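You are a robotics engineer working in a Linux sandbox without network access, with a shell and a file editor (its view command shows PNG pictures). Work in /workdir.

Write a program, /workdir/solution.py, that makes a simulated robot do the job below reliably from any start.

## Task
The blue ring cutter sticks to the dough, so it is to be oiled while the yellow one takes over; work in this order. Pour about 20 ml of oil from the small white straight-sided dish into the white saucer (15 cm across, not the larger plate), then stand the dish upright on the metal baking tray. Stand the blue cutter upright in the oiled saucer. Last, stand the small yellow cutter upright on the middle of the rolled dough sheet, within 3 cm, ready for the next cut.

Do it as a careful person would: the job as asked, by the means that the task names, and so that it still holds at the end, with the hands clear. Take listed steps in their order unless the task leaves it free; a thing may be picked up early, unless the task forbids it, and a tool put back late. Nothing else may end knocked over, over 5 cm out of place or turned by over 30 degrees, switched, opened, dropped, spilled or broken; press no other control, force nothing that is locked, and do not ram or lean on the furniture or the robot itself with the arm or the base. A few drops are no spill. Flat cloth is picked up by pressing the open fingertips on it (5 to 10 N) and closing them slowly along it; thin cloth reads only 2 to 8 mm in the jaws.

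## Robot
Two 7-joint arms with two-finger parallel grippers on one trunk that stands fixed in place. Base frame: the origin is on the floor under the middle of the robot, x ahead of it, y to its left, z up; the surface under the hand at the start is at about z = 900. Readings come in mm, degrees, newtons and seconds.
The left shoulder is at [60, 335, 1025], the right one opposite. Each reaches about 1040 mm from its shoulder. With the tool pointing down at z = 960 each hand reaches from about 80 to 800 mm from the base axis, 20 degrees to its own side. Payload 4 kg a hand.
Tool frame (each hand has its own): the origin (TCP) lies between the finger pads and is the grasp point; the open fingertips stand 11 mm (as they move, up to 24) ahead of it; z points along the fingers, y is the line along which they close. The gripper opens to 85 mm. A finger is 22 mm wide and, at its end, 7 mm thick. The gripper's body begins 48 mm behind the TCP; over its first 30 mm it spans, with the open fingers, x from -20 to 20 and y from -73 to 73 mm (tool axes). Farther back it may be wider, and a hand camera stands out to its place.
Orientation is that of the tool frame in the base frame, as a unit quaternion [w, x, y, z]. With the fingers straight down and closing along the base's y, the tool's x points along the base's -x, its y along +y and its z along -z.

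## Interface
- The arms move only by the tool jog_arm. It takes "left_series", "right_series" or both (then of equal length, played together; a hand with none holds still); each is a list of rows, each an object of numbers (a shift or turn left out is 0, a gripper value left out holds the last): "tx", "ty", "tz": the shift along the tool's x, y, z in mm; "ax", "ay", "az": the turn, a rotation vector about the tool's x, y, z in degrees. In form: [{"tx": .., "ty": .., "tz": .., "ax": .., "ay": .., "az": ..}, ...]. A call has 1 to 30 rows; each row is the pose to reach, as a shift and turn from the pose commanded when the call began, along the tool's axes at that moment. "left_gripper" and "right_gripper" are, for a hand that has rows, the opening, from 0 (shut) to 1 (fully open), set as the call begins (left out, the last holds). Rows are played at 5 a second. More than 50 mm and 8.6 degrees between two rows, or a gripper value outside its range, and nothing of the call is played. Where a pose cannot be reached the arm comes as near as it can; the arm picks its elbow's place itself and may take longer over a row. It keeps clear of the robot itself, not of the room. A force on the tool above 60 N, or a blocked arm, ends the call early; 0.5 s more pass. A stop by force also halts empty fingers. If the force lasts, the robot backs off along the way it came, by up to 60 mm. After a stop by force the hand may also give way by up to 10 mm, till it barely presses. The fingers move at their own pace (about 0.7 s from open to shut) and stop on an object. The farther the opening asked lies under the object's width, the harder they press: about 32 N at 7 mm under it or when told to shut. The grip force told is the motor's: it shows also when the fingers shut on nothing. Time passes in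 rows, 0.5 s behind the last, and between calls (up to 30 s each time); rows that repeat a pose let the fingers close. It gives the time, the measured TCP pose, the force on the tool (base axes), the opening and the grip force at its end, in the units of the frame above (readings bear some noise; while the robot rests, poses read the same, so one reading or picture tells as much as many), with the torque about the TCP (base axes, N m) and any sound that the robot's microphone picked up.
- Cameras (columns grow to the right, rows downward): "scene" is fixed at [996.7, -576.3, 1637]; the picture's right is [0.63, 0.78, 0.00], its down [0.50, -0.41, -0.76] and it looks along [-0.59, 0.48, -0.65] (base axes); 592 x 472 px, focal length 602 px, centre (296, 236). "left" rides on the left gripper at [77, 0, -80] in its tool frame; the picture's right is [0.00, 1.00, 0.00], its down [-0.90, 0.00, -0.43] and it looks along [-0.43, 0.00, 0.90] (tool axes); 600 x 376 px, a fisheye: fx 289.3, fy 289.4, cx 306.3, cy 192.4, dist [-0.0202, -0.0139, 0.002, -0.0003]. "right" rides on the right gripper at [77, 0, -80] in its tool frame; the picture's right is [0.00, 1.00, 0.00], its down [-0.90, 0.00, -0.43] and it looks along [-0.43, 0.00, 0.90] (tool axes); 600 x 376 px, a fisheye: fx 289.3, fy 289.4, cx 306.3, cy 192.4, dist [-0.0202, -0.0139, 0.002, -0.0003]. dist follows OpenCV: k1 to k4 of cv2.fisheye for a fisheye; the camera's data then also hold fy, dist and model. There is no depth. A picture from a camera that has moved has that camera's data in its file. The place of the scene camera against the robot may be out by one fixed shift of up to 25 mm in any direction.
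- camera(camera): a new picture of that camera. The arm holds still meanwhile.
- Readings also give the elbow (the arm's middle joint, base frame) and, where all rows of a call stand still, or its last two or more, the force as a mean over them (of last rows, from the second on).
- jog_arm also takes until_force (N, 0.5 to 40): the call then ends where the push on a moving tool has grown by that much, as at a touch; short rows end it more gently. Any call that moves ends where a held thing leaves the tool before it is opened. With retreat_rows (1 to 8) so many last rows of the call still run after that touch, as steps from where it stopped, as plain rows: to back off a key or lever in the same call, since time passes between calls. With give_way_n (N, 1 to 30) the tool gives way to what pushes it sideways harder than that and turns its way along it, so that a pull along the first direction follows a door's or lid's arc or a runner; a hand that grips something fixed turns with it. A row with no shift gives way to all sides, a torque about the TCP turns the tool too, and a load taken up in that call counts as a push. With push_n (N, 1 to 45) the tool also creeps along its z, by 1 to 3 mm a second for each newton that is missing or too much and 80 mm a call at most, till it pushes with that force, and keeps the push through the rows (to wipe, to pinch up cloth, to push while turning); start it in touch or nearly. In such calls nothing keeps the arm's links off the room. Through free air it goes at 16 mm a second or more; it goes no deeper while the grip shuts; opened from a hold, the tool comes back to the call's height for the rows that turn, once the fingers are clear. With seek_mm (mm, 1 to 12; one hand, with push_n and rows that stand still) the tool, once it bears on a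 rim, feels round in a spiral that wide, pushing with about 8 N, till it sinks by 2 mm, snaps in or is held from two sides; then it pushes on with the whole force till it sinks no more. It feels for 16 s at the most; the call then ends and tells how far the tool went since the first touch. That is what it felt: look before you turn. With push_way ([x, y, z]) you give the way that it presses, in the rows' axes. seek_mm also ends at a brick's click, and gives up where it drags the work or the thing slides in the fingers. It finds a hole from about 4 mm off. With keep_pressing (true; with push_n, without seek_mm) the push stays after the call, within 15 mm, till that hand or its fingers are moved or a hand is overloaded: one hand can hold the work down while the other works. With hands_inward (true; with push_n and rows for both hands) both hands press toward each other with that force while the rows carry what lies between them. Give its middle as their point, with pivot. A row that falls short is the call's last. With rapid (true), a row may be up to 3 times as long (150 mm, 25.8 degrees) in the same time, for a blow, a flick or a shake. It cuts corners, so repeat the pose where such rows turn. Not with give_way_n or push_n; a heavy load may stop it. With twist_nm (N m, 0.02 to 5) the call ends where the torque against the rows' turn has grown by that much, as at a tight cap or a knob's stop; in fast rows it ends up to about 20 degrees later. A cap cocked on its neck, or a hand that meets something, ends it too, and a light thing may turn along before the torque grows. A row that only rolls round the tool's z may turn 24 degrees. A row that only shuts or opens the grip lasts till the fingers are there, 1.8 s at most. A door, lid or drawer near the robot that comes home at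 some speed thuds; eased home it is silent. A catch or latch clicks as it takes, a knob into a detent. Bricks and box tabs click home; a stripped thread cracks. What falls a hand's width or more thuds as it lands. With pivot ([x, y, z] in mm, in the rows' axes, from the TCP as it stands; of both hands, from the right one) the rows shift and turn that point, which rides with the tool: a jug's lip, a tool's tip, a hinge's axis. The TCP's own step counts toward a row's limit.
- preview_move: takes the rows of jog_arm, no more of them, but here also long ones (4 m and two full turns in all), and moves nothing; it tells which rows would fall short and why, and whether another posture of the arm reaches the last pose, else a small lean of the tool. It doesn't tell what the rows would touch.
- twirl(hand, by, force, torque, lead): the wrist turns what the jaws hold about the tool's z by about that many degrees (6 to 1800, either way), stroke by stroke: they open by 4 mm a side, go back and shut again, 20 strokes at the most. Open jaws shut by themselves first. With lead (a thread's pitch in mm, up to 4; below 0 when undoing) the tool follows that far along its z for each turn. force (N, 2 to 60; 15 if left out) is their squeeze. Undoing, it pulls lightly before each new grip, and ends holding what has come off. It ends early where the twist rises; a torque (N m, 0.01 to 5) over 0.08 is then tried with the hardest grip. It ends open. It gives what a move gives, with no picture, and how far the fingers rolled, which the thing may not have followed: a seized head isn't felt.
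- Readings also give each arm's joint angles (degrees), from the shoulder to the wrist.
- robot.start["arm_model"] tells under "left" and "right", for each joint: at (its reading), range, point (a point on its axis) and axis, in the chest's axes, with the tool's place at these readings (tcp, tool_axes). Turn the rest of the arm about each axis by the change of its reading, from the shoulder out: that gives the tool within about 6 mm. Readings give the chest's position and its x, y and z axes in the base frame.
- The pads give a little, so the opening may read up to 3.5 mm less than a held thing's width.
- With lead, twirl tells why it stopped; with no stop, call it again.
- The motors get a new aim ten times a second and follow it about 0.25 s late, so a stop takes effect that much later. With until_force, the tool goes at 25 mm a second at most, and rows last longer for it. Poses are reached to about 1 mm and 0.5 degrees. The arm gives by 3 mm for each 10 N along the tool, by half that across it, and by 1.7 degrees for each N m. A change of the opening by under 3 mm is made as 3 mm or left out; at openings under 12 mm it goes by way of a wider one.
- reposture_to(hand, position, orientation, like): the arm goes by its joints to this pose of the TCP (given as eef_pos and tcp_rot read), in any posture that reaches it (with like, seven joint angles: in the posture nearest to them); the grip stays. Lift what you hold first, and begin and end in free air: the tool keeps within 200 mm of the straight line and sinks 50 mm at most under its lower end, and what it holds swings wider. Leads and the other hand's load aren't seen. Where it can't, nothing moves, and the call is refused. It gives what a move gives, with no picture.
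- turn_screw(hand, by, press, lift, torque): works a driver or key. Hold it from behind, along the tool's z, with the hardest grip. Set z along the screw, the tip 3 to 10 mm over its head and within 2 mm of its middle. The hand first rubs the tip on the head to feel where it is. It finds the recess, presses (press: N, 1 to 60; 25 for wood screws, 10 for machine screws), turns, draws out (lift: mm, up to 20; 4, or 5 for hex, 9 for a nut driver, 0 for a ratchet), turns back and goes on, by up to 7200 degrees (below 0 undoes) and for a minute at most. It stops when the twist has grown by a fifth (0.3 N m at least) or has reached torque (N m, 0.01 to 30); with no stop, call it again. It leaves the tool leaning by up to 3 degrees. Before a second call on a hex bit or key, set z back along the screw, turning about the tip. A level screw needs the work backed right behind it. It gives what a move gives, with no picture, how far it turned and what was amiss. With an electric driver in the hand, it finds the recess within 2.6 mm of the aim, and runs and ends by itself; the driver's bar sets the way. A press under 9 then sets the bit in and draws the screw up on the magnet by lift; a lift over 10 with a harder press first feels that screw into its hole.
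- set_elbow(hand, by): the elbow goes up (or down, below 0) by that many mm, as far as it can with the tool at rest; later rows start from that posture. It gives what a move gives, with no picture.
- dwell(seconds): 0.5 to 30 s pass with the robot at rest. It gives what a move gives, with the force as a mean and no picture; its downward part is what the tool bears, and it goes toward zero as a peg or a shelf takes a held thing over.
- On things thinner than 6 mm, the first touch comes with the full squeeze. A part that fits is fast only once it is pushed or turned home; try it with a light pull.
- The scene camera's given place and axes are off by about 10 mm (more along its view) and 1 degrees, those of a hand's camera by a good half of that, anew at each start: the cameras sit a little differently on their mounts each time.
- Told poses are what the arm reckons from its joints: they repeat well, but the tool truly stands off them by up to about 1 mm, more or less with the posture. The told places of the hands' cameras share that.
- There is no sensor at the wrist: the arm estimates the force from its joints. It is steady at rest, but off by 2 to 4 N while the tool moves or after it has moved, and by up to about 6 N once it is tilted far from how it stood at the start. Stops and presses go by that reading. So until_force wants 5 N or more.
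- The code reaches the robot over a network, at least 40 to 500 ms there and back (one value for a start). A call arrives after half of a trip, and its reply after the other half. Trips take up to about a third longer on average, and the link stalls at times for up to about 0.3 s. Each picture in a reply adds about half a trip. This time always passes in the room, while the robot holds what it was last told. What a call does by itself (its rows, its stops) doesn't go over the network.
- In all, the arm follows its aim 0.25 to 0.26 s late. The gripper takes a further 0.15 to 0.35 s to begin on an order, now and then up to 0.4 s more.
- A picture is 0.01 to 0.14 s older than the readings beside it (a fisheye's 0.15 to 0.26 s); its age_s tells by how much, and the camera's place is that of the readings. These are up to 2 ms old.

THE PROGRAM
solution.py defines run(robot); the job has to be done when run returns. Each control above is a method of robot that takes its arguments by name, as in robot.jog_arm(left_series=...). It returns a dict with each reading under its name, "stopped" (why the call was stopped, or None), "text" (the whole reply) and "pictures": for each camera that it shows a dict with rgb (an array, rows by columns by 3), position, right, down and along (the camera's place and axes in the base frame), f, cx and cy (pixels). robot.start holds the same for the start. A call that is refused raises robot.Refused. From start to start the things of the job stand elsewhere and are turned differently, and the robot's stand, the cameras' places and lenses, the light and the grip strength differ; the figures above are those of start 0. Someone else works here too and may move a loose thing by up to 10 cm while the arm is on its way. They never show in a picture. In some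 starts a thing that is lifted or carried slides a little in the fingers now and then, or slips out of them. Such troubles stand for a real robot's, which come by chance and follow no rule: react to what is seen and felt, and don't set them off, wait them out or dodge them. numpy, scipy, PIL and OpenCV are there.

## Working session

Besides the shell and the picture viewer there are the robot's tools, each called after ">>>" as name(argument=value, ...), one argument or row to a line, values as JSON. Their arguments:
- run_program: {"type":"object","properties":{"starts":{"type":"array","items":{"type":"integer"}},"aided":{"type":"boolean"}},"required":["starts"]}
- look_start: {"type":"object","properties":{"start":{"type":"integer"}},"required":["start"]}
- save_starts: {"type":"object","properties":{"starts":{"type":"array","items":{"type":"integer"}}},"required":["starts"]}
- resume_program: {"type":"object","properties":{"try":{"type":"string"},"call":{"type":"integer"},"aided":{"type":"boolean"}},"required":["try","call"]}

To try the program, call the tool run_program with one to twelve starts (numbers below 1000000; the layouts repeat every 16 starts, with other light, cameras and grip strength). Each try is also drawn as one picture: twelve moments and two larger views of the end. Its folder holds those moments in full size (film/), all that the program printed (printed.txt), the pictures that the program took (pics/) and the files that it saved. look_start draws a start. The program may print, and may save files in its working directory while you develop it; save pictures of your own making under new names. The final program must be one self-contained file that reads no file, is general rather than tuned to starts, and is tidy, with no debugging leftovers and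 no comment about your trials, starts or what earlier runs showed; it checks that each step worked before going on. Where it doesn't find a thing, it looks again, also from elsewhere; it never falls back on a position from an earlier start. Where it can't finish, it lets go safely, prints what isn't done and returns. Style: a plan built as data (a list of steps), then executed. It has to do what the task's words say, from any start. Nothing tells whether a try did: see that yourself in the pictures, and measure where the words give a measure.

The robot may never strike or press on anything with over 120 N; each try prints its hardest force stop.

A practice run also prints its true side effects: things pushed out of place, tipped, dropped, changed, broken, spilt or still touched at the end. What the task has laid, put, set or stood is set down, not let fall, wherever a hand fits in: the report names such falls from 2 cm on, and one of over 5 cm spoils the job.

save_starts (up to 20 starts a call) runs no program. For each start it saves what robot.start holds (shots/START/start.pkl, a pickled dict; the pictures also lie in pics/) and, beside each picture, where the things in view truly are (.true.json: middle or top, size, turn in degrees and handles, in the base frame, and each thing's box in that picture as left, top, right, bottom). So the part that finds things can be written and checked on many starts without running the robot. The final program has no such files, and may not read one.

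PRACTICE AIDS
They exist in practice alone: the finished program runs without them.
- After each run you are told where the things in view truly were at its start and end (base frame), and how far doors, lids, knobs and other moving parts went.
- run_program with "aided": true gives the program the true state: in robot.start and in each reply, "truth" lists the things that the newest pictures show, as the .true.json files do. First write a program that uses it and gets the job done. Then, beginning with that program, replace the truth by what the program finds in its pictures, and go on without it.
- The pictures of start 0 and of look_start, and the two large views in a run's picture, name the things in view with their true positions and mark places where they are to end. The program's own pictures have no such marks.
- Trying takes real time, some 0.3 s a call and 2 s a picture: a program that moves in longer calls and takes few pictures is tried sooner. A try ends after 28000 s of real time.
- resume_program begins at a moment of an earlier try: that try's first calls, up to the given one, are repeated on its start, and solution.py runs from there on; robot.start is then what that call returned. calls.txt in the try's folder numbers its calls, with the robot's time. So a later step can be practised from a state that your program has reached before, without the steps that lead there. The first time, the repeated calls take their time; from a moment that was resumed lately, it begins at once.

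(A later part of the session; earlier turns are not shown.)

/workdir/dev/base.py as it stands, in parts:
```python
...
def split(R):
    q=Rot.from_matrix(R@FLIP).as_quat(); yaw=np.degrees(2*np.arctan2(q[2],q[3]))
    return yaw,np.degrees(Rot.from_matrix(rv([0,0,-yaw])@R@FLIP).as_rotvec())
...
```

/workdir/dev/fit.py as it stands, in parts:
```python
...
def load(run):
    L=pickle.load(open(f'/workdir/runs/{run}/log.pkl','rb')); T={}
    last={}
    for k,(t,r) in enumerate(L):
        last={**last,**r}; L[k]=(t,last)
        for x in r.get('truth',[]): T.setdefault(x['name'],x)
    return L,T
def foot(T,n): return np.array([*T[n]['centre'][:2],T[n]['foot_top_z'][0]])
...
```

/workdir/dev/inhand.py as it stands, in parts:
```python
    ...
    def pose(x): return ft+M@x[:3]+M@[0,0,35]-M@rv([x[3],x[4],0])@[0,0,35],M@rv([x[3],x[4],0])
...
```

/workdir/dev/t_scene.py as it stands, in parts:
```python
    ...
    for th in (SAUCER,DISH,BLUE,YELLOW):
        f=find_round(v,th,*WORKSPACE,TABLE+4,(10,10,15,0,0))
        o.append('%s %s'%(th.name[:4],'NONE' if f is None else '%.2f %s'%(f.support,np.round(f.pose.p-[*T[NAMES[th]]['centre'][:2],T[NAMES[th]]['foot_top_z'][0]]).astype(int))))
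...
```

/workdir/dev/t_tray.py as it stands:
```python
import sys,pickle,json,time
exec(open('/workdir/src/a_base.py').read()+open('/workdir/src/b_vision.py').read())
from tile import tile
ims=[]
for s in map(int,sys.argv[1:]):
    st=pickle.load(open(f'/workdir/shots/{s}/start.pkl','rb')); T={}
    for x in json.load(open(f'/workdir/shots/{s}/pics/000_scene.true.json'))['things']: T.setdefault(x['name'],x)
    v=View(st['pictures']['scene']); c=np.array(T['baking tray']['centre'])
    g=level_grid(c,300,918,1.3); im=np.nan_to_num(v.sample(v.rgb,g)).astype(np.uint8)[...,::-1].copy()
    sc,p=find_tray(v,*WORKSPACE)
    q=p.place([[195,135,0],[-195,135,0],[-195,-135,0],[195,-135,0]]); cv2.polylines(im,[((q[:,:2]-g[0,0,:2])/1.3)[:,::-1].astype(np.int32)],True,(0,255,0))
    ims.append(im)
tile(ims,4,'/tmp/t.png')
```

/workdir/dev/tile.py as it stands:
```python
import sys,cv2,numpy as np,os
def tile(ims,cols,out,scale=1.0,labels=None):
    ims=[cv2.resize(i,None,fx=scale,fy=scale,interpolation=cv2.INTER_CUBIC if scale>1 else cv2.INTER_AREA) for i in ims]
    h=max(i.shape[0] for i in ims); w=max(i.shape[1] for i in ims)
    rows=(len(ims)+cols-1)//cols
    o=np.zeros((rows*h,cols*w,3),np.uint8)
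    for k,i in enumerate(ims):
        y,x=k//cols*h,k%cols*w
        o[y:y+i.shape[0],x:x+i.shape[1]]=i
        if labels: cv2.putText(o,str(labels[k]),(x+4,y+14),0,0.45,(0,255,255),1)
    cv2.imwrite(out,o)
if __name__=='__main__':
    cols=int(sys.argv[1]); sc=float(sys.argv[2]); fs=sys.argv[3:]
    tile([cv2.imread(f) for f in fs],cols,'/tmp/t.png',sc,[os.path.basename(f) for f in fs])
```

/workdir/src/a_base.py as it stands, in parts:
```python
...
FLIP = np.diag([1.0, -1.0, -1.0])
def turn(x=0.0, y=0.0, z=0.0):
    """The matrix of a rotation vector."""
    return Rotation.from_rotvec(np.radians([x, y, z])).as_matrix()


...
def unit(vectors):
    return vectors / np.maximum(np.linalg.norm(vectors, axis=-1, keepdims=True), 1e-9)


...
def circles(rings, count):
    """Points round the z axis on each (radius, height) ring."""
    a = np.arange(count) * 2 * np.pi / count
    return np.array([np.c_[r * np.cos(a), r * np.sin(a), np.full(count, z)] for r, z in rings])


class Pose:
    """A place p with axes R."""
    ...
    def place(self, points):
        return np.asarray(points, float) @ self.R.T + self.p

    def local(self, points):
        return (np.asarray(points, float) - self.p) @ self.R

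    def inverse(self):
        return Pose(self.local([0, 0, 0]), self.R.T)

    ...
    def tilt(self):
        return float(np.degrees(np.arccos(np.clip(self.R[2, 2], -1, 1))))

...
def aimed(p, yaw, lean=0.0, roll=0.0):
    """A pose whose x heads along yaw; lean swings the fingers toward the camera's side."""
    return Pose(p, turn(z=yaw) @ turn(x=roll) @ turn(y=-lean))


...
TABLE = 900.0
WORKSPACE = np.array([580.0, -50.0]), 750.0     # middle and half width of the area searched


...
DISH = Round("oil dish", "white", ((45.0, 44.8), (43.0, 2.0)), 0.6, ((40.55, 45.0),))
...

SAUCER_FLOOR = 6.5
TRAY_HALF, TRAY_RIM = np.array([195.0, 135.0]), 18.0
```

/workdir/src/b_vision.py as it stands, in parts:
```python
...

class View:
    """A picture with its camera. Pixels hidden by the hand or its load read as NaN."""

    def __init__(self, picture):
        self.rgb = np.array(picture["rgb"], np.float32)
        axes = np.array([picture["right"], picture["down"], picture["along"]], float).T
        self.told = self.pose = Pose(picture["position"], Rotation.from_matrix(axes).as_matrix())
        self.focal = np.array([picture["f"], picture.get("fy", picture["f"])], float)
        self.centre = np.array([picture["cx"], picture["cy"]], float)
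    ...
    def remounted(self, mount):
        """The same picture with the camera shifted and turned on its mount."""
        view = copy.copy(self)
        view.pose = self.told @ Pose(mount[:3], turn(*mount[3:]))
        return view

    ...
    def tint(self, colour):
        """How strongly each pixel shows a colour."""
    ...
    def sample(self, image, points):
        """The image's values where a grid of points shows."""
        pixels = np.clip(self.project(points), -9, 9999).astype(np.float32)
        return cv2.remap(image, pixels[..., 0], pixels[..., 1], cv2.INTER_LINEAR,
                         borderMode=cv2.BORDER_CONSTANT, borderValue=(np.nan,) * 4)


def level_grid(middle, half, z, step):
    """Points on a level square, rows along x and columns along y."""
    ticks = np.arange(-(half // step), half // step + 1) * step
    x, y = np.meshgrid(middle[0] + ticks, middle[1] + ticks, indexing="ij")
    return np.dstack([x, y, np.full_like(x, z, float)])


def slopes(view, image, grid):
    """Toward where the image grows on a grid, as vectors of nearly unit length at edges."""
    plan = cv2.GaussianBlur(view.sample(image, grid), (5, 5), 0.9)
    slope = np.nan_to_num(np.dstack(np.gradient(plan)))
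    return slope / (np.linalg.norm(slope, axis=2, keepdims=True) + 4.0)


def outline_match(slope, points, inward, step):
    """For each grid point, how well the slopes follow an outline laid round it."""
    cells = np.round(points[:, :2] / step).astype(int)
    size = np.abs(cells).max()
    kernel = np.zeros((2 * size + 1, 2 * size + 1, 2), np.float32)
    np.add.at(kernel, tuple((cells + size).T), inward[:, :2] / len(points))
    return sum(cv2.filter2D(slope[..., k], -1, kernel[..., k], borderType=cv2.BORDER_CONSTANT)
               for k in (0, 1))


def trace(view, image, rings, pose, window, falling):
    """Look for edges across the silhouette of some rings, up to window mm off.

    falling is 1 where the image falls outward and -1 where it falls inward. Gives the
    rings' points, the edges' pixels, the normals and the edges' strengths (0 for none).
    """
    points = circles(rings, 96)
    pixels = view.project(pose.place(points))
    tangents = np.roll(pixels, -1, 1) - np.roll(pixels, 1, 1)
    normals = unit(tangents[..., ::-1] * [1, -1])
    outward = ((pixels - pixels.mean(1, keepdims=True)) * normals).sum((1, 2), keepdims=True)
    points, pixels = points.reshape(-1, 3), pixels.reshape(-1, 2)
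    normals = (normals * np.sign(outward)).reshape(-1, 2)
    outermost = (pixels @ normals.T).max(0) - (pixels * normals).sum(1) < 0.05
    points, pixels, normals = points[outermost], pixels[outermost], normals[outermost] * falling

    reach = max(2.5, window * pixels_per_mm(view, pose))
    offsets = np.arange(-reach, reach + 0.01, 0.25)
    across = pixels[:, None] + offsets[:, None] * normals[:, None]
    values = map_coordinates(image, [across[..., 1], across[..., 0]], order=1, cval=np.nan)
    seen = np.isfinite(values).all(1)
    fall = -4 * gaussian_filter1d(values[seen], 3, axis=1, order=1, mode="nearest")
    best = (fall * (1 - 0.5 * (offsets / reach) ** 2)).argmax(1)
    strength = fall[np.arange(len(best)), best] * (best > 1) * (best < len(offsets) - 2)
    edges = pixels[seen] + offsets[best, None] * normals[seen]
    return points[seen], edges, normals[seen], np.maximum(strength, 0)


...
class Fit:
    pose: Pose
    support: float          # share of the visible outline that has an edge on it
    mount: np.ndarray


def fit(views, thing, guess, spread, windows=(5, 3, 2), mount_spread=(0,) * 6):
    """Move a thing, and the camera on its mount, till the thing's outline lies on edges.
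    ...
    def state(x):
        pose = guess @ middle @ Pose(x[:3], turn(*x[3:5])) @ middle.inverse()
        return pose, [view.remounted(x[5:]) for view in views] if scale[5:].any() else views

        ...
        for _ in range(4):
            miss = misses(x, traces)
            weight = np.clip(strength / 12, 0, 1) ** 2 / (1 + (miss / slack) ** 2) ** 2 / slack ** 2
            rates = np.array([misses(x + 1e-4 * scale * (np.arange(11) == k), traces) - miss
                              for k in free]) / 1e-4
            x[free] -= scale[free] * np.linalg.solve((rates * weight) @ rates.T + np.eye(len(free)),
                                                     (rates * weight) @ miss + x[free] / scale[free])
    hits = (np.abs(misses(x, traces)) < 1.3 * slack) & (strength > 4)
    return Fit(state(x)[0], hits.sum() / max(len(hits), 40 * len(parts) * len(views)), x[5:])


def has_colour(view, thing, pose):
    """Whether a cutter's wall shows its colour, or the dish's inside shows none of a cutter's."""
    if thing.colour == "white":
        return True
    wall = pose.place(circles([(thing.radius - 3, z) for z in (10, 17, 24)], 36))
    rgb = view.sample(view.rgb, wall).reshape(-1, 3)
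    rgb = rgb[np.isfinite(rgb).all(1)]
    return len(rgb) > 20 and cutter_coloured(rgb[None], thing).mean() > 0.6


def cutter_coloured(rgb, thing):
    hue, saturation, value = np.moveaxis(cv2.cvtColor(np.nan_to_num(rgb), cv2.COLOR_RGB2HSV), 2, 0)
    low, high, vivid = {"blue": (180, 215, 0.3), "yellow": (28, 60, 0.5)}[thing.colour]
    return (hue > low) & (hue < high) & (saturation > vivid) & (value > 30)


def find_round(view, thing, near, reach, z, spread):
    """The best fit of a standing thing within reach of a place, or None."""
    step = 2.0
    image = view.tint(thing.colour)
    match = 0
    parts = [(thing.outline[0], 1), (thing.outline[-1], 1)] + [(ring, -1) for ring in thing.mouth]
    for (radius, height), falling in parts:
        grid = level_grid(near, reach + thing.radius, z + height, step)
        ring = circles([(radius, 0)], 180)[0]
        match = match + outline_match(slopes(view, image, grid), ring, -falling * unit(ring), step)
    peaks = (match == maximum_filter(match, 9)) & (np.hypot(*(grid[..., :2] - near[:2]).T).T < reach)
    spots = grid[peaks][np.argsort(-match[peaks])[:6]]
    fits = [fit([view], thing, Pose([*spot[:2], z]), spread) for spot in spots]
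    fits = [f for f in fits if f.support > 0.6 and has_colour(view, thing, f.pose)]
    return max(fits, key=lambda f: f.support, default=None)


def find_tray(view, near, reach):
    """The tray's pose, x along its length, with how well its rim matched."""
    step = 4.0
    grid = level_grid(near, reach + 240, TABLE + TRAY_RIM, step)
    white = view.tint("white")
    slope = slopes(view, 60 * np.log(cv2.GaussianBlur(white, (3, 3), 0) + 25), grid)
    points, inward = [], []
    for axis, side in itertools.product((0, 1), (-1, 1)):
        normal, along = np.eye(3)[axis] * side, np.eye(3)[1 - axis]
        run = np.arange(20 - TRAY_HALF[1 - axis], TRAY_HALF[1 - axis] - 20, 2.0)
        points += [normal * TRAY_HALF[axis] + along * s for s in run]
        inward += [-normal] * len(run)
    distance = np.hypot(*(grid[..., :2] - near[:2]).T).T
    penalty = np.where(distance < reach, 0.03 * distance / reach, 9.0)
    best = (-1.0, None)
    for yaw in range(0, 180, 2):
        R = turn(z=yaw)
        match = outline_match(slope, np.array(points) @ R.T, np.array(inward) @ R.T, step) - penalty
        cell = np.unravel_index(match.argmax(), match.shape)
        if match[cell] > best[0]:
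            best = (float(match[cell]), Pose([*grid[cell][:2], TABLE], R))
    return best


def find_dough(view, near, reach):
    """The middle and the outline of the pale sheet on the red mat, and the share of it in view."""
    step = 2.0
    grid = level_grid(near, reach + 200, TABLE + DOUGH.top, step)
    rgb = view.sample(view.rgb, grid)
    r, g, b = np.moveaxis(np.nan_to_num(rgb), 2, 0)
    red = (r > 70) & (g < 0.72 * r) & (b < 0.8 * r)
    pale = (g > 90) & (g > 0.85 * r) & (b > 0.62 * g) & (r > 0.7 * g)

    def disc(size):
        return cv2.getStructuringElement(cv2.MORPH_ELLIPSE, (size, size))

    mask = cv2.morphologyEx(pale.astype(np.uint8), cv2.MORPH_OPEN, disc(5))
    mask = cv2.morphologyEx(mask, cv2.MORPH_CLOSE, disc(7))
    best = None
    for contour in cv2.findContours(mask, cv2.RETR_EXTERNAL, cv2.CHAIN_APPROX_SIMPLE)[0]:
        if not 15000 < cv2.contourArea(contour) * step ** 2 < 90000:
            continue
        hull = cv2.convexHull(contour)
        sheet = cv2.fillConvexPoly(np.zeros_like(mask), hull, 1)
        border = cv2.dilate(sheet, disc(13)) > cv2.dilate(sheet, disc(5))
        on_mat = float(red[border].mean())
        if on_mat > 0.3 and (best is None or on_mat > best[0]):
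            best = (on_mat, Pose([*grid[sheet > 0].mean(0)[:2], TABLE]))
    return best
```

View /tmp/t.png

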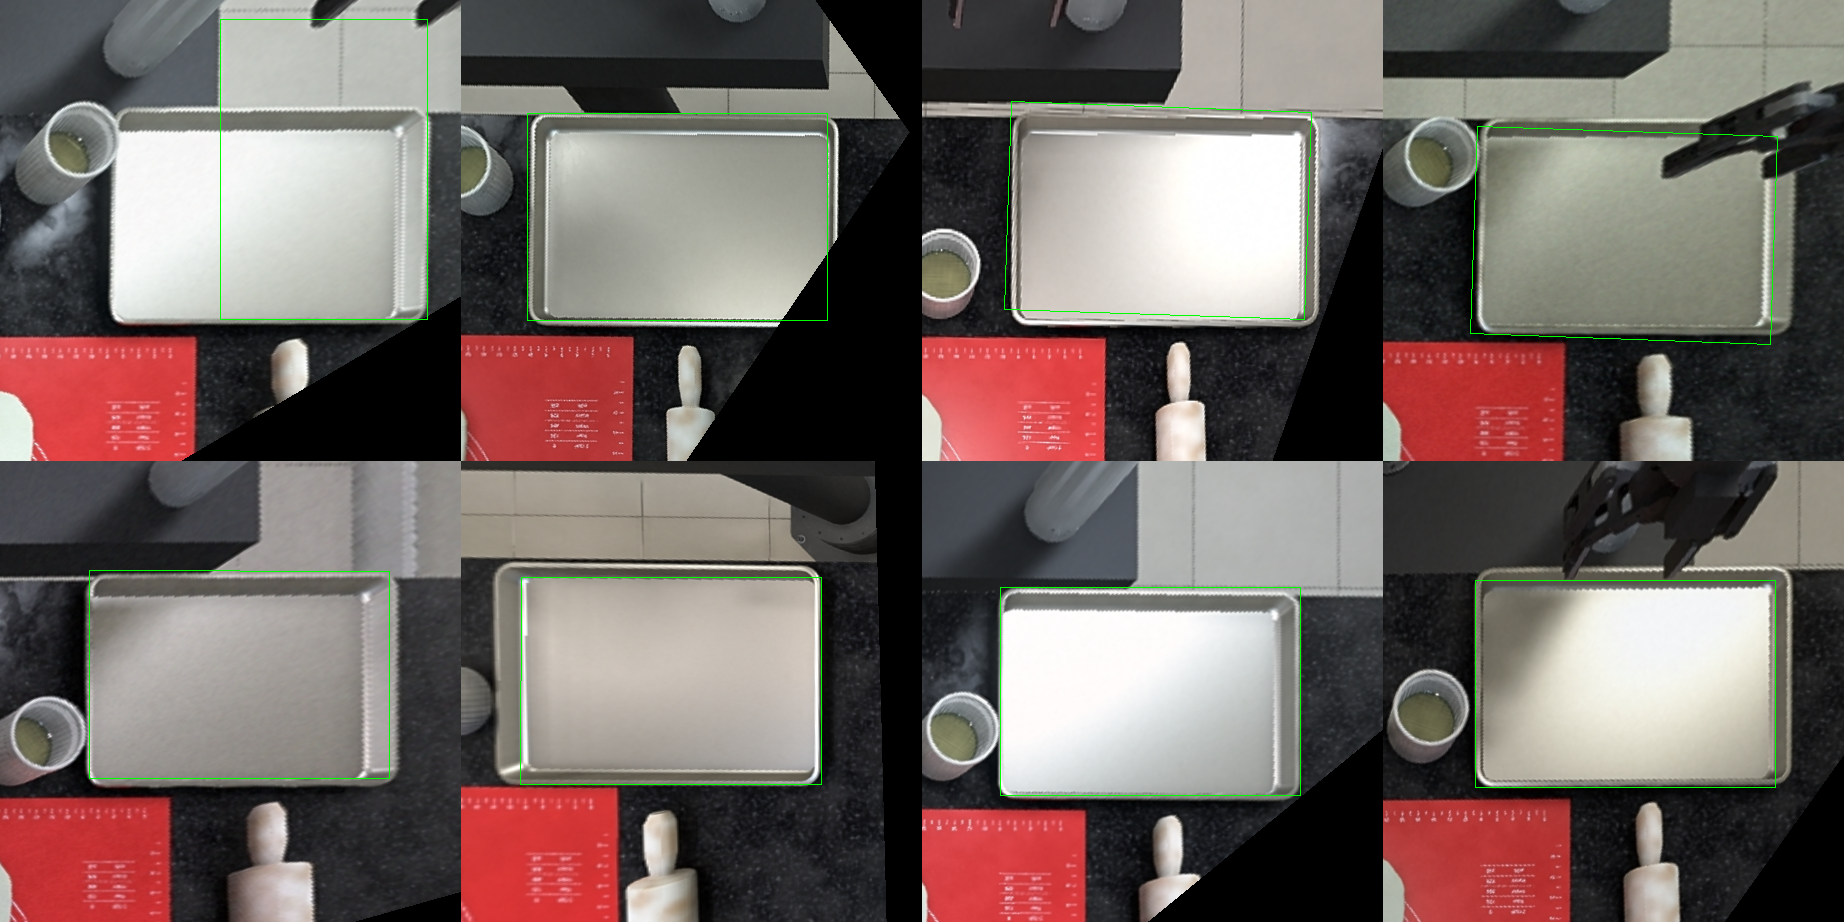

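```bash
cd /workdir/src; python3 - <<'E'
s=open('b_vision.py').read()
a=s.index('def outline_match'); b=s.index('def trace')
s=s[:a]+'''def pattern_match(field, points, weights, step):
    """For each cell of a field, the weighted mean of the field at points laid round that cell."""
    cells = np.round(points[:, :2] / step).astype(int)
    size = np.abs(cells).max()
    kernel = np.zeros((2 * size + 1, 2 * size + 1, field.shape[2]), np.float32)
    np.add.at(kernel, tuple((cells + size).T), weights / len(points))
    return sum(cv2.filter2D(field[..., k], -1, kernel[..., k], borderType=cv2.BORDER_CONSTANT)
               for k in range(field.shape[2]))


'''+s[b:]
s=s.replace("match = match + outline_match(slopes(view, image, grid), ring, -falling * unit(ring), step)","match += pattern_match(slopes(view, image, grid), ring, -falling * unit(ring)[:, :2], step)")
a=s.index('def find_tray'); b=s.index('def find_dough')
s=s[:a]+'''def find_tray(view, near, reach):
    """The tray, x along its length: a rectangle of edges round a plain grey floor. Or None."""
    step = 5.0
    grid = level_grid(near, reach + 240, TABLE + TRAY_RIM, step)
    white = cv2.GaussianBlur(view.tint("white"), (3, 3), 0)
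    slope = slopes(view, 60 * np.log(white + 25), grid)
    rgb = view.sample(view.rgb, grid)
    grey = (rgb.min(2) > 50) & (rgb.min(2) > 0.65 * rgb.max(2))
    plain = np.where(grey, 1 - 2 * np.linalg.norm(slope, axis=2), -1) * np.isfinite(rgb[..., 0])

    rim, inward = [], []
    for axis, side in itertools.product((0, 1), (-1, 1)):
        normal, along = np.eye(3)[axis] * side, np.eye(3)[1 - axis]
        run = np.arange(20 - TRAY_HALF[1 - axis], TRAY_HALF[1 - axis] - 20, 2.0)
        rim += [normal * TRAY_HALF[axis] + along * s for s in run]
        inward += [-normal] * len(run)
    floor = level_grid((0, 0), TRAY_HALF[0], 0, step).reshape(-1, 3)
    floor = floor[(np.abs(floor[:, :2]) < TRAY_HALF - 30).all(1)]

    distance = np.linalg.norm(grid[..., :2] - near[:2], axis=2)
    penalty = np.where(distance < reach, 0.03 * distance / reach, 9.0)
    best = Fit(None, -1.0)
    for yaw in range(0, 180, 3):
        R = turn(z=yaw)
        match = (0.6 * pattern_match(slope, rim @ R.T, (inward @ R.T)[:, :2], step)
                 + 0.4 * pattern_match(plain[..., None].astype(np.float32), floor @ R.T, 1, step))
        cell = np.unravel_index((match - penalty).argmax(), match.shape)
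        if match[cell] > best.support:
            best = Fit(Pose([*grid[cell][:2], TABLE], R), float(match[cell]))
    return best


'''+s[b:]
s=s.replace("    mount: np.ndarray\n","    mount: np.ndarray = None\n")
s=s.replace("(np.hypot(*(grid[..., :2] - near[:2]).T).T < reach)","(np.linalg.norm(grid[..., :2] - near[:2], axis=2) < reach)")
open('b_vision.py','w').write(s)
E
cd ../dev; sed -i 's/sc,p=find_tray(v,\*WORKSPACE)/f=find_tray(v,*WORKSPACE); sc,p=f.support,f.pose/; s/(10,10,15,0,0)/(30,30,30,0,0)/' t_scene.py t_tray.py; python3 t_scene.py
```

```text
0 sauc 1.00 [ 3 11 30] | oil  0.90 [ 5 10 31] | blue 1.00 [ 1 12 22] | yell 1.00 [16 13 40] | tray 0.63 [-5 40] 0 | dough 0.71 [-35  37] 2.1s
1 sauc 1.00 [-5  1 27] | oil  0.99 [-3  2 27] | blue 1.00 [-4  5 32] | yell 1.00 [-3 16 38] | tray 0.59 [-5 -5] -6 | dough 1.00 [-16 -31] 2.8s
2 sauc 1.00 [ 0 -1 32] | oil  0.99 [ 2 -1 32] | blue 1.00 [ 4  2 39] | yell 1.00 [ 2 10 40] | tray 0.72 [ -1 -15] -1 | dough 0.99 [-16 -27] 2.7s
3 sauc 1.00 [-3 -7 15] | oil  1.00 [ -4 -10  18] | blue 1.00 [-5 -6 12] | yell 1.00 [  7 -16  32] | tray 0.59 [-20  15] 0 | dough 0.68 [-25   7] 2.2s
4 sauc 1.00 [13  1 28] | oil  1.00 [11 -2 25] | blue 1.00 [11  1 26] | yell 1.00 [15 11 36] | tray 0.79 [  4 -16] 0 | dough 1.00 [  0 -29] 2.8s
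5 sauc 0.94 [ -4 -11  23] | oil  0.93 [ -4 -11  23] | blue 1.00 [-4 -7 23] | yell 1.00 [ 1  8 37] | tray 0.70 [-15 -30] 0 | dough 1.00 [-13 -33] 2.7s
6 sauc 1.00 [  9 -13  16] | oil  1.00 [ 10 -14  16] | blue 1.00 [  9 -14  14] | yell 1.00 [ 24 -12  36] | tray 0.73 [ 0 -5] 0 | dough 0.67 [-35   7] 2.3s
7 sauc 1.00 [12  2 43] | oil  0.98 [11  0 44] | blue 1.00 [12  2 36] | yell 1.00 [22  4 56] | tray 0.72 [-5 15] 0 | dough 0.71 [-39  12] 2.8s
8 sauc 1.00 [-26   2  16] | oil  1.00 [-24  -3  13] | blue 1.00 [-27   5  17] | yell 1.00 [-31  11  18] | tray 0.73 [-26 -16] -2 | dough 1.00 [-37 -21] 2.9s
9 sauc 1.00 [-2  9 25] | oil  0.99 [ 0  7 26] | blue 1.00 [ 3  7 31] | yell 1.00 [ 6 18 40] | tray 0.60 [-25   5] 0 | dough 0.68 [-40   3] 2.4s
10 sauc 1.00 [ 3 14 24] | oil  0.98 [ 4 10 22] | blue 1.00 [ 4 14 23] | yell 1.00 [ 7 22 30] | tray 0.69 [-10 -10] 0 | dough 0.99 [-12  -9] 2.0s
11 sauc 0.92 [  6 -23 -10] | oil  0.93 [  7 -19  -6] | blue 1.00 [9 0 7] | yell 1.00 [17  1  2] | tray 0.71 [ 10 -15] 0 | dough 0.89 [ -1 -13] 2.8s
12 sauc 0.91 [-24  10  50] | oil  0.99 [-24   3  44] | blue 1.00 [-21 -22  29] | yell 1.00 [-27  13  50] | tray 0.78 [-10 -30] 0 | dough 1.00 [-13 -80] 2.7s
13 sauc 1.00 [16 12  4] | oil  0.99 [18 14  8] | blue 1.00 [19 24 14] | yell 1.00 [26 24 14] | tray 0.75 [6 9] 0 | dough 1.00 [8 8] 2.4s
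14 sauc 1.00 [ 6 -7 33] | oil  1.00 [ 8 -8 34] | blue 1.00 [  6 -15  38] | yell 1.00 [15 -8 49] | tray 0.60 [ 5 15] 0 | dough 0.76 [-12  10] 2.3s
15 sauc 1.00 [ 8 11 30] | oil  1.00 [10 12 34] | blue 1.00 [ 9 16 31] | yell 1.00 [15 22 38] | tray 0.69 [-15 -10] 0 | dough 1.00 [ -5 -14] 2.7s
16 sauc 1.00 [  7 -11   5] | oil  1.00 [  5 -14   4] | blue 1.00 [ 8 -2 15] | yell 1.00 [23 11 23] | tray 0.68 [ -5 -15] 3 | dough 1.00 [ -3 -13] 2.8s
17 sauc 1.00 [15  3 23] | oil  0.99 [14  1 23] | blue 1.00 [15  2 26] | yell 1.00 [28  7 40] | tray 0.61 [-10  10] 0 | dough 0.70 [-23  25] 2.7s
18 sauc 0.92 [ 7 13 46] | oil  0.96 [ 4  3 37] | blue 1.00 [ -6 -24   9] | yell 1.00 [ 9 22 52] | tray 0.67 [ -6 -25] -1 | dough 1.00 [-14 -38] 2.4s
19 sauc 1.00 [  1 -10  42] | oil  1.00 [ -3 -10  40] | blue 1.00 [ -7 -10  26] | yell 1.00 [ 5 -3 44] | tray 0.75 [-30 -20] 0 | dough 0.82 [-32 -24] 2.3s
20 sauc 1.00 [18  4 18] | oil  1.00 [17  3 20] | blue 1.00 [15  2 18] | yell 1.00 [22 19 25] | tray 0.69 [4 4] 0 | dough 0.89 [  4 -23] 2.6s
21 sauc 1.00 [522 570  60] | oil  0.86 [14 11 28] | blue 1.00 [15 -5 14] | yell 1.00 [22 34 37] | tray 0.76 [  0 -20] 0 | dough 1.00 [  9 -30] 2.6s
22 sauc 1.00 [ 4 -5  9] | oil  0.98 [ 4 -7 10] | blue 1.00 [ 3 -5  6] | yell 1.00 [12 -8 23] | tray 0.62 [-5  0] 0 | dough 0.85 [-6 -6] 2.6s
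23 sauc 1.00 [ 11 -11   2] | oil  0.99 [ 11 -12   4] | blue 1.00 [16 -9 13] | yell 1.00 [27 -5 26] | tray 0.74 [ 10 -10] 0 | dough 0.65 [-31  -6] 2.1s
24 sauc 1.00 [-11   2   8] | oil  1.00 [-9  0  9] | blue 1.00 [-10   8  13] | yell 1.00 [-10  18  15] | tray 0.69 [-11  -6] -2 | dough 1.00 [-21 -13] 2.6s
25 sauc 1.00 [22 -7  1] | oil  1.00 [18 -6  3] | blue 1.00 [15 -8 -5] | yell 1.00 [40 19 20] | tray 0.76 [ 15 -10] 0 | dough 0.81 [10 -8] 2.8s
26 sauc 1.00 [-11   4  28] | oil  1.00 [-10  -2  22] | blue 1.00 [-14  -5  16] | yell 1.00 [-9 14 35] | tray 0.67 [-20 -20] 0 | dough 1.00 [-25 -26] 2.2s
27 sauc 1.00 [ 9  4 28] | oil  0.99 [ 8  2 24] | blue 1.00 [ 7  1 23] | yell 1.00 [ 7  2 22] | tray 0.58 [-5  0] 0 | dough 0.72 [-13 -19] 2.6s
28 sauc 1.00 [ 20 -12  35] | oil  0.99 [16 -9 36] | blue 1.00 [12 -9 18] | yell 1.00 [ 14 -12  22] | tray 0.77 [-15 -25] 3 | dough 0.67 [-12 -19] 2.7s
29 sauc 1.00 [10  1 15] | oil  1.00 [10 -1 12] | blue 1.00 [ 9  8 22] | yell 1.00 [19 16 29] | tray 0.59 [ 6 -6] 0 | dough 1.00 [  2 -16] 2.7s
30 sauc 1.00 [ 6 10 31] | oil  1.00 [ 7  8 34] | blue 1.00 [10 13 40] | yell 1.00 [18 21 44] | tray 0.73 [0 0] 0 | dough 0.71 [-33  -8] 2.6s
31 sauc 1.00 [ 11  -4 -22] | oil  1.00 [ 11  -5 -23] | blue 1.00 [ 13  -9 -11] | yell 1.00 [33 -8  8] | tray 0.59 [ 25 -30] 0 | dough 0.66 [-24  12] 2.3s
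32 sauc 1.00 [14 13 26] | oil  1.00 [13  8 23] | blue 1.00 [11 -7  9] | yell 1.00 [20 29 32] | tray 0.70 [  0 -10] 0 | dough 1.00 [  4 -22] 2.7s
33 sauc 1.00 [ 9 -3 13] | oil  0.95 [11 -4 15] | blue 1.00 [ 10 -12  22] | yell 1.00 [12 -7 23] | tray 0.57 [ 0 15] 0 | dough 0.95 [1 0] 2.5s
34 sauc 0.77 [15 -7 56] | oil  0.71 [-23 -66   2] | blue 1.00 [ 10 -21  46] | yell 1.00 [  7 -24  53] | tray 0.69 [ -6 -35] -1 | dough 0.83 [-11 -96] 2.3s
35 sauc 1.00 [-4 -7 -2] | oil  0.99 [-6 -7  1] | blue 1.00 [-6 -8 -3] | yell 1.00 [ 5 17 11] | tray 0.79 [ -5 -10] 0 | dough 1.00 [-14  -6] 2.7s
```

```bash
cd /workdir; python3 dev/tile.py 3 1.05 shots/{21,34,18,16,20,25}/pics/000_scene.png
```

```text
(no output)
```

View /tmp/t.png

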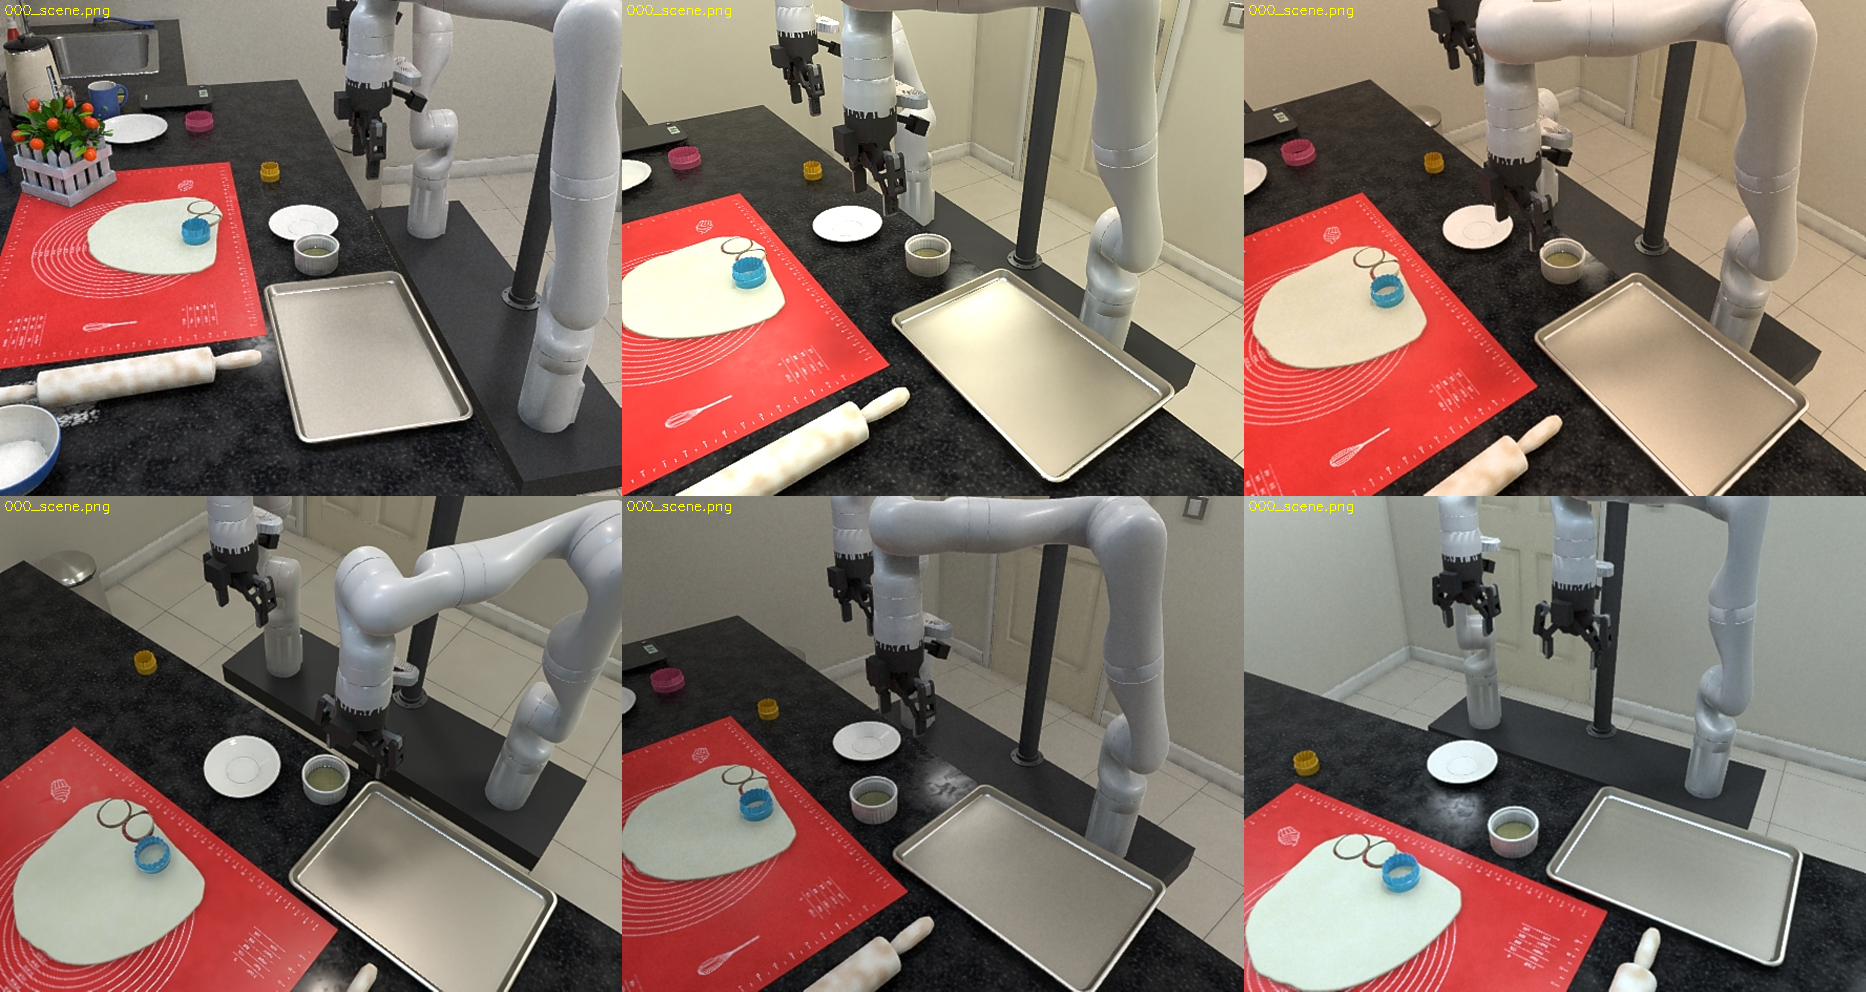

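```bash
cd /workdir/src; python3 - <<'E'
s=open('a_base.py').read()
s=s.replace('''WORKSPACE = np.array([580.0, -50.0]), 750.0     # middle and half width of the area searched
''','''WORKSPACE = np.array([400.0, -50.0]), 700.0     # middle and radius of the area searched
''')
s=s[:s.index('SAUCER_FLOOR =')]+'''SAUCER_FLOOR = 6.5
TRAY_HALF, TRAY_RIM = np.array([195.0, 135.0]), 18.0
DISH_FLOOR, DISH_BORE = 7.4, 38.1               # the dish's hollow: its floor's height, its radius
DISH_LIP = np.array([0.0, -45.0, 46.0])
'''
open('a_base.py','w').write(s)
s=open('b_vision.py').read()
a=s.index('def has_colour'); b=s.index('def find_tray')
s=s[:a]+'''def has_colour(view, thing, pose):
    """Whether a cutter's wall shows the cutter's hue."""
    if thing.colour == "white":
        return True
    rgb = view.sample(view.rgb, pose.place(circles([(thing.radius - 3, z) for z in (10, 17, 24)], 36)))
    hue, saturation, _ = cv2.cvtColor(np.nan_to_num(rgb), cv2.COLOR_RGB2HSV)[np.isfinite(rgb[..., 0])].T
    low, high, vivid = {"blue": (180, 215, 0.3), "yellow": (28, 60, 0.5)}[thing.colour]
    return len(hue) > 20 and ((hue > low) & (hue < high) & (saturation > vivid)).mean() > 0.6


def find_round(view, thing, near, reach, z, spread):
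    """The best fit of a thing that stands at height z within reach of a place, or None."""
    step = 2.0
    image = view.tint(thing.colour)
    match = 0
    parts = [(thing.outline[0], 1), (thing.outline[-1], 1)] + [(ring, -1) for ring in thing.mouth]
    for (radius, height), falling in parts:
        grid = level_grid(near, reach + thing.radius, z + height, step)
        ring = circles([(radius, 0)], 180)[0]
        match += pattern_match(slopes(view, image, grid), ring, -falling * unit(ring)[:, :2], step)
    peaks = (match == maximum_filter(match, 9)) & (np.linalg.norm(grid[..., :2] - near[:2], axis=2) < reach)
    spots = grid[peaks][np.argsort(-match[peaks])[:6]]
    fits = [fit([view], thing, Pose([*spot[:2], z]), spread, (thing.radius / 8, 4, 2.5, 2)) for spot in spots]
    fits = [f for f in fits if f.support > 0.6 and has_colour(view, thing, f.pose)]
    return max(fits, key=lambda f: f.support * (1 + f.seen), default=None)


'''+s[b:]
s=s.replace('''    support: float          # share of the visible outline that has an edge on it
''','''    support: float          # share of the visible outline that has an edge on it
    seen: float = 1.0       # share of the outline that is visible
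''')
s=s.replace('''    return Fit(state(x)[0], hits.sum() / max(len(hits), 40 * len(parts) * len(views)), x[5:])
''','''    whole = RING_POINTS * len(parts) * len(views)
    return Fit(state(x)[0], hits.sum() / max(len(hits), 0.4 * whole), len(hits) / whole, x[5:])
''').replace("circles(rings, 96)","circles(rings, RING_POINTS)")
s=s.replace("class View:","RING_POINTS = 96\n\n\nclass View:")
s=s.replace("    return best\n\n\ndef find_dough","    return best if best.support > 0.3 else None\n\n\ndef find_dough")
s=s.replace('''"""The middle and the outline of the pale sheet on the red mat, and the share of it in view."""''','''"""The middle of the pale sheet on the red mat, or None."""''')
s=s.replace("    best = None\n    for contour","    fits = []\n    for contour")
s=s[:s.index("        on_mat = float(")]+'''        fits.append(Fit(Pose([*grid[sheet > 0].mean(0)[:2], TABLE]), float(red[border].mean())))
    return max((f for f in fits if f.support > 0.3), key=lambda f: f.support, default=None)


def oil_volume(level, tilt):
    """The oil in the tilted dish whose surface lies that high over the middle of its foot."""
    z = np.linspace(DISH_FLOOR, DISH.height, 300)
    sin, cos = np.sin(np.radians(max(tilt, 0.1))), np.cos(np.radians(tilt))
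    chord = np.clip((level - z * cos) / sin / DISH_BORE, -1, 1)
    areas = DISH_BORE ** 2 * (np.arccos(-chord) + chord * np.sqrt(1 - chord ** 2))
    return OIL_SCALE * areas.mean() * (z[-1] - z[0]) / 1000


def oil_kept(tilt):
    """The most oil that stays in the dish at this tilt."""
    a = np.radians(tilt)
    return oil_volume(DISH.height * np.cos(a) - DISH.mouth[0][0] * np.sin(a) + OIL_BULGE, tilt)


def gauge_oil(view, dish):
    """The oil in the held dish, from the height at which its inside turns yellow. Or None."""
    floor = level_grid((0, 0), DISH_BORE, DISH_FLOOR, 0.5).reshape(-1, 3)
    floor = floor[np.hypot(floor[:, 0], floor[:, 1]) < DISH_BORE - 2]
    wall = circles([(DISH_BORE, z) for z in np.arange(DISH_FLOOR + 2, 34)], 90).reshape(-1, 3)
    points, eye = np.vstack([floor, wall]), dish.local(view.pose.p)
    at_mouth = points + (eye - points) * ((DISH.height - points[:, 2:]) / (eye[2] - points[:, 2:]))
    points = dish.place(points[np.hypot(at_mouth[:, 0], at_mouth[:, 1]) < DISH_BORE])
    r, g, b = view.sample(view.rgb, points[None])[0].T + 3
    yellow, heights = np.log((r + g) / 2 / b), points[:, 2] - dish.p[2]
    yellow, heights = yellow[np.isfinite(yellow)], heights[np.isfinite(yellow)]
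    bands = np.round(heights / 0.3).astype(int)
    levels = np.array([k for k in np.unique(bands) if (bands == k).sum() >= 8])
    profile = np.array([np.median(yellow[bands == k]) for k in levels])
    if len(profile) < 20:
        return None
    limit = np.percentile(profile, 5) + 0.14
    dry = np.flatnonzero((profile < limit) & (levels > levels[profile.argmax()]))
    if not len(dry) or profile.max() < limit + 0.1:
        return None
    k = dry[0]
    return oil_volume(0.3 * np.interp(limit, profile[[k, k - 1]], levels[[k, k - 1]]), dish.tilt)
'''
s=s.replace("RING_POINTS = 96\n","RING_POINTS = 96\nOIL_SCALE = 1.0\nOIL_BULGE = 1.5\n")
open('b_vision.py','w').write(s)
E
cd ../dev; cat > t_oil.py <<'E'
import pickle
from fit import load
exec(open('/workdir/src/a_base.py').read()+open('/workdir/src/b_vision.py').read())
for run in ('007_start5','007_start7'):
    L,T=load(run); cam=pickle.load(open(f'cam_{run}.pkl','rb')); row=[]
    for t,r in L:
        if 'left' in r['pictures'] and (t.split('|')[0] in('closed','lifted','over','after') or t[:1]=='L') and t[-2:]not in('|0','|1')or t in('over|0','over|1','closed|0','closed|1'):
            v=View(r['pictures']['left']).remounted(cam); w,x,y,z=r['left_tcp_rot']; hand=Pose(r['left_eef_pos'],Rotation.from_quat([x,y,z,w]).as_matrix()@FLIP)
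            grip=aimed([0,42,43.5],0,0,-3.7)
            f=fit([v],DISH,hand@grip.inverse(),(4,4,4,3,3)); g=gauge_oil(v,f.pose)
            print(t,'%.2f %.2f tilt %.1f'%(f.support,f.seen,f.pose.tilt),g and round(g,1),'kept %.1f'%oil_kept(f.pose.tilt))
E
python3 t_oil.py
```

```text
closed|0 0.73 1.01 tilt 0.2 19.0 kept 170.6
over|0 0.68 1.01 tilt 0.4 6.9 kept 170.6
L25|0|2 0.66 1.01 tilt 24.8 29.2 kept 92.5
L32|0|2 0.65 1.01 tilt 31.6 28.0 kept 67.4
L38|0|2 0.65 1.01 tilt 37.9 28.2 kept 49.3
L42|0|2 0.64 1.01 tilt 41.7 28.4 kept 40.8
L46|0|2 0.62 1.01 tilt 45.8 29.8 kept 33.3
L50|0|2 0.64 1.01 tilt 49.5 25.8 kept 27.5
L54|0|2 0.69 1.01 tilt 53.7 21.8 kept 21.8
closed|1 0.73 1.01 tilt 0.1 None kept 170.6
over|1 0.68 1.01 tilt 0.3 10.2 kept 170.6
L32|1|2 0.67 1.01 tilt 31.8 20.1 kept 66.6
L42|1|2 0.67 1.01 tilt 41.7 20.6 kept 40.8
L50|1|2 0.66 1.01 tilt 49.8 20.1 kept 27.0
L55|1|2 0.66 1.01 tilt 54.5 19.1 kept 20.9
L58|1|2 0.68 1.01 tilt 58.0 16.1 kept 17.1
L61|1|2 0.67 1.01 tilt 60.8 14.5 kept 14.4
L64|1|2 0.67 1.01 tilt 63.8 11.0 kept 11.7
L67|1|2 0.64 1.01 tilt 66.7 8.1 kept 9.4
closed|2 0.74 1.01 tilt 0.2 None kept 170.6
lifted|2 0.73 1.01 tilt 0.6 6.1 kept 170.6
over|2 0.68 1.01 tilt 0.4 None kept 170.6
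L42|2|2 0.69 1.01 tilt 41.9 8.3 kept 40.4
L55|2|2 0.67 1.01 tilt 54.7 8.5 kept 20.7
L65|2|2 0.64 1.01 tilt 64.6 9.0 kept 11.1
L70|2|2 0.60 1.01 tilt 69.3 6.9 kept 7.6
L75|2|2 0.57 1.01 tilt 74.7 3.4 kept 4.4
L80|2|2 0.56 1.01 tilt 79.7 1.6 kept 2.1
L85|2|2 0.54 1.01 tilt 85.1 0.3 kept 0.4
L92|2|2 0.58 1.01 tilt 92.0 None kept 0.0
after|2 0.67 1.01 tilt 0.3 None kept 170.6
closed|0 0.70 1.01 tilt 0.4 11.8 kept 170.6
over|0 0.65 1.01 tilt 0.3 6.1 kept 170.6
L25|0|2 0.68 1.00 tilt 24.6 27.9 kept 93.3
L32|0|2 0.65 1.00 tilt 30.6 27.4 kept 70.7
L38|0|2 0.65 1.00 tilt 37.8 27.9 kept 49.6
L42|0|2 0.60 1.00 tilt 41.2 29.6 kept 41.8
L46|0|2 0.59 1.01 tilt 45.4 29.1 kept 34.0
L50|0|2 0.59 1.01 tilt 49.2 24.4 kept 27.9
L54|0|2 0.60 1.01 tilt 53.4 21.0 kept 22.2
closed|1 0.70 1.00 tilt 0.5 4.5 kept 170.6
over|1 0.65 1.00 tilt 0.7 5.5 kept 170.6
L32|1|2 0.65 1.00 tilt 31.3 19.7 kept 68.2
L42|1|2 0.64 1.00 tilt 41.0 20.4 kept 42.2
L50|1|2 0.64 1.00 tilt 49.5 20.4 kept 27.4
L55|1|2 0.62 1.00 tilt 54.3 19.4 kept 21.1
L58|1|2 0.65 1.00 tilt 57.2 17.2 kept 17.9
L61|1|2 0.62 1.00 tilt 60.5 14.1 kept 14.6
L64|1|2 0.61 1.00 tilt 62.8 10.6 kept 12.6
L67|1|2 0.61 1.01 tilt 66.2 7.2 kept 9.8
closed|2 0.70 1.00 tilt 0.5 None kept 170.6
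lifted|2 0.69 1.00 tilt 0.7 None kept 170.6
over|2 0.67 1.00 tilt 0.6 None kept 170.6
L42|2|2 0.66 1.00 tilt 41.4 7.9 kept 41.4
L55|2|2 0.64 1.00 tilt 54.5 8.4 kept 21.0
L65|2|2 0.65 1.00 tilt 64.5 8.0 kept 11.2
L70|2|2 0.60 1.01 tilt 68.9 8.1 kept 7.9
L75|2|2 0.59 1.01 tilt 73.1 3.5 kept 5.3
L80|2|2 0.56 1.01 tilt 78.1 1.7 kept 2.8
L85|2|2 0.53 1.01 tilt 83.9 1.1 kept 0.7
L92|2|2 0.55 1.01 tilt 91.2 None kept 0.0
after|2 0.68 1.00 tilt 0.7 None kept 170.6
```

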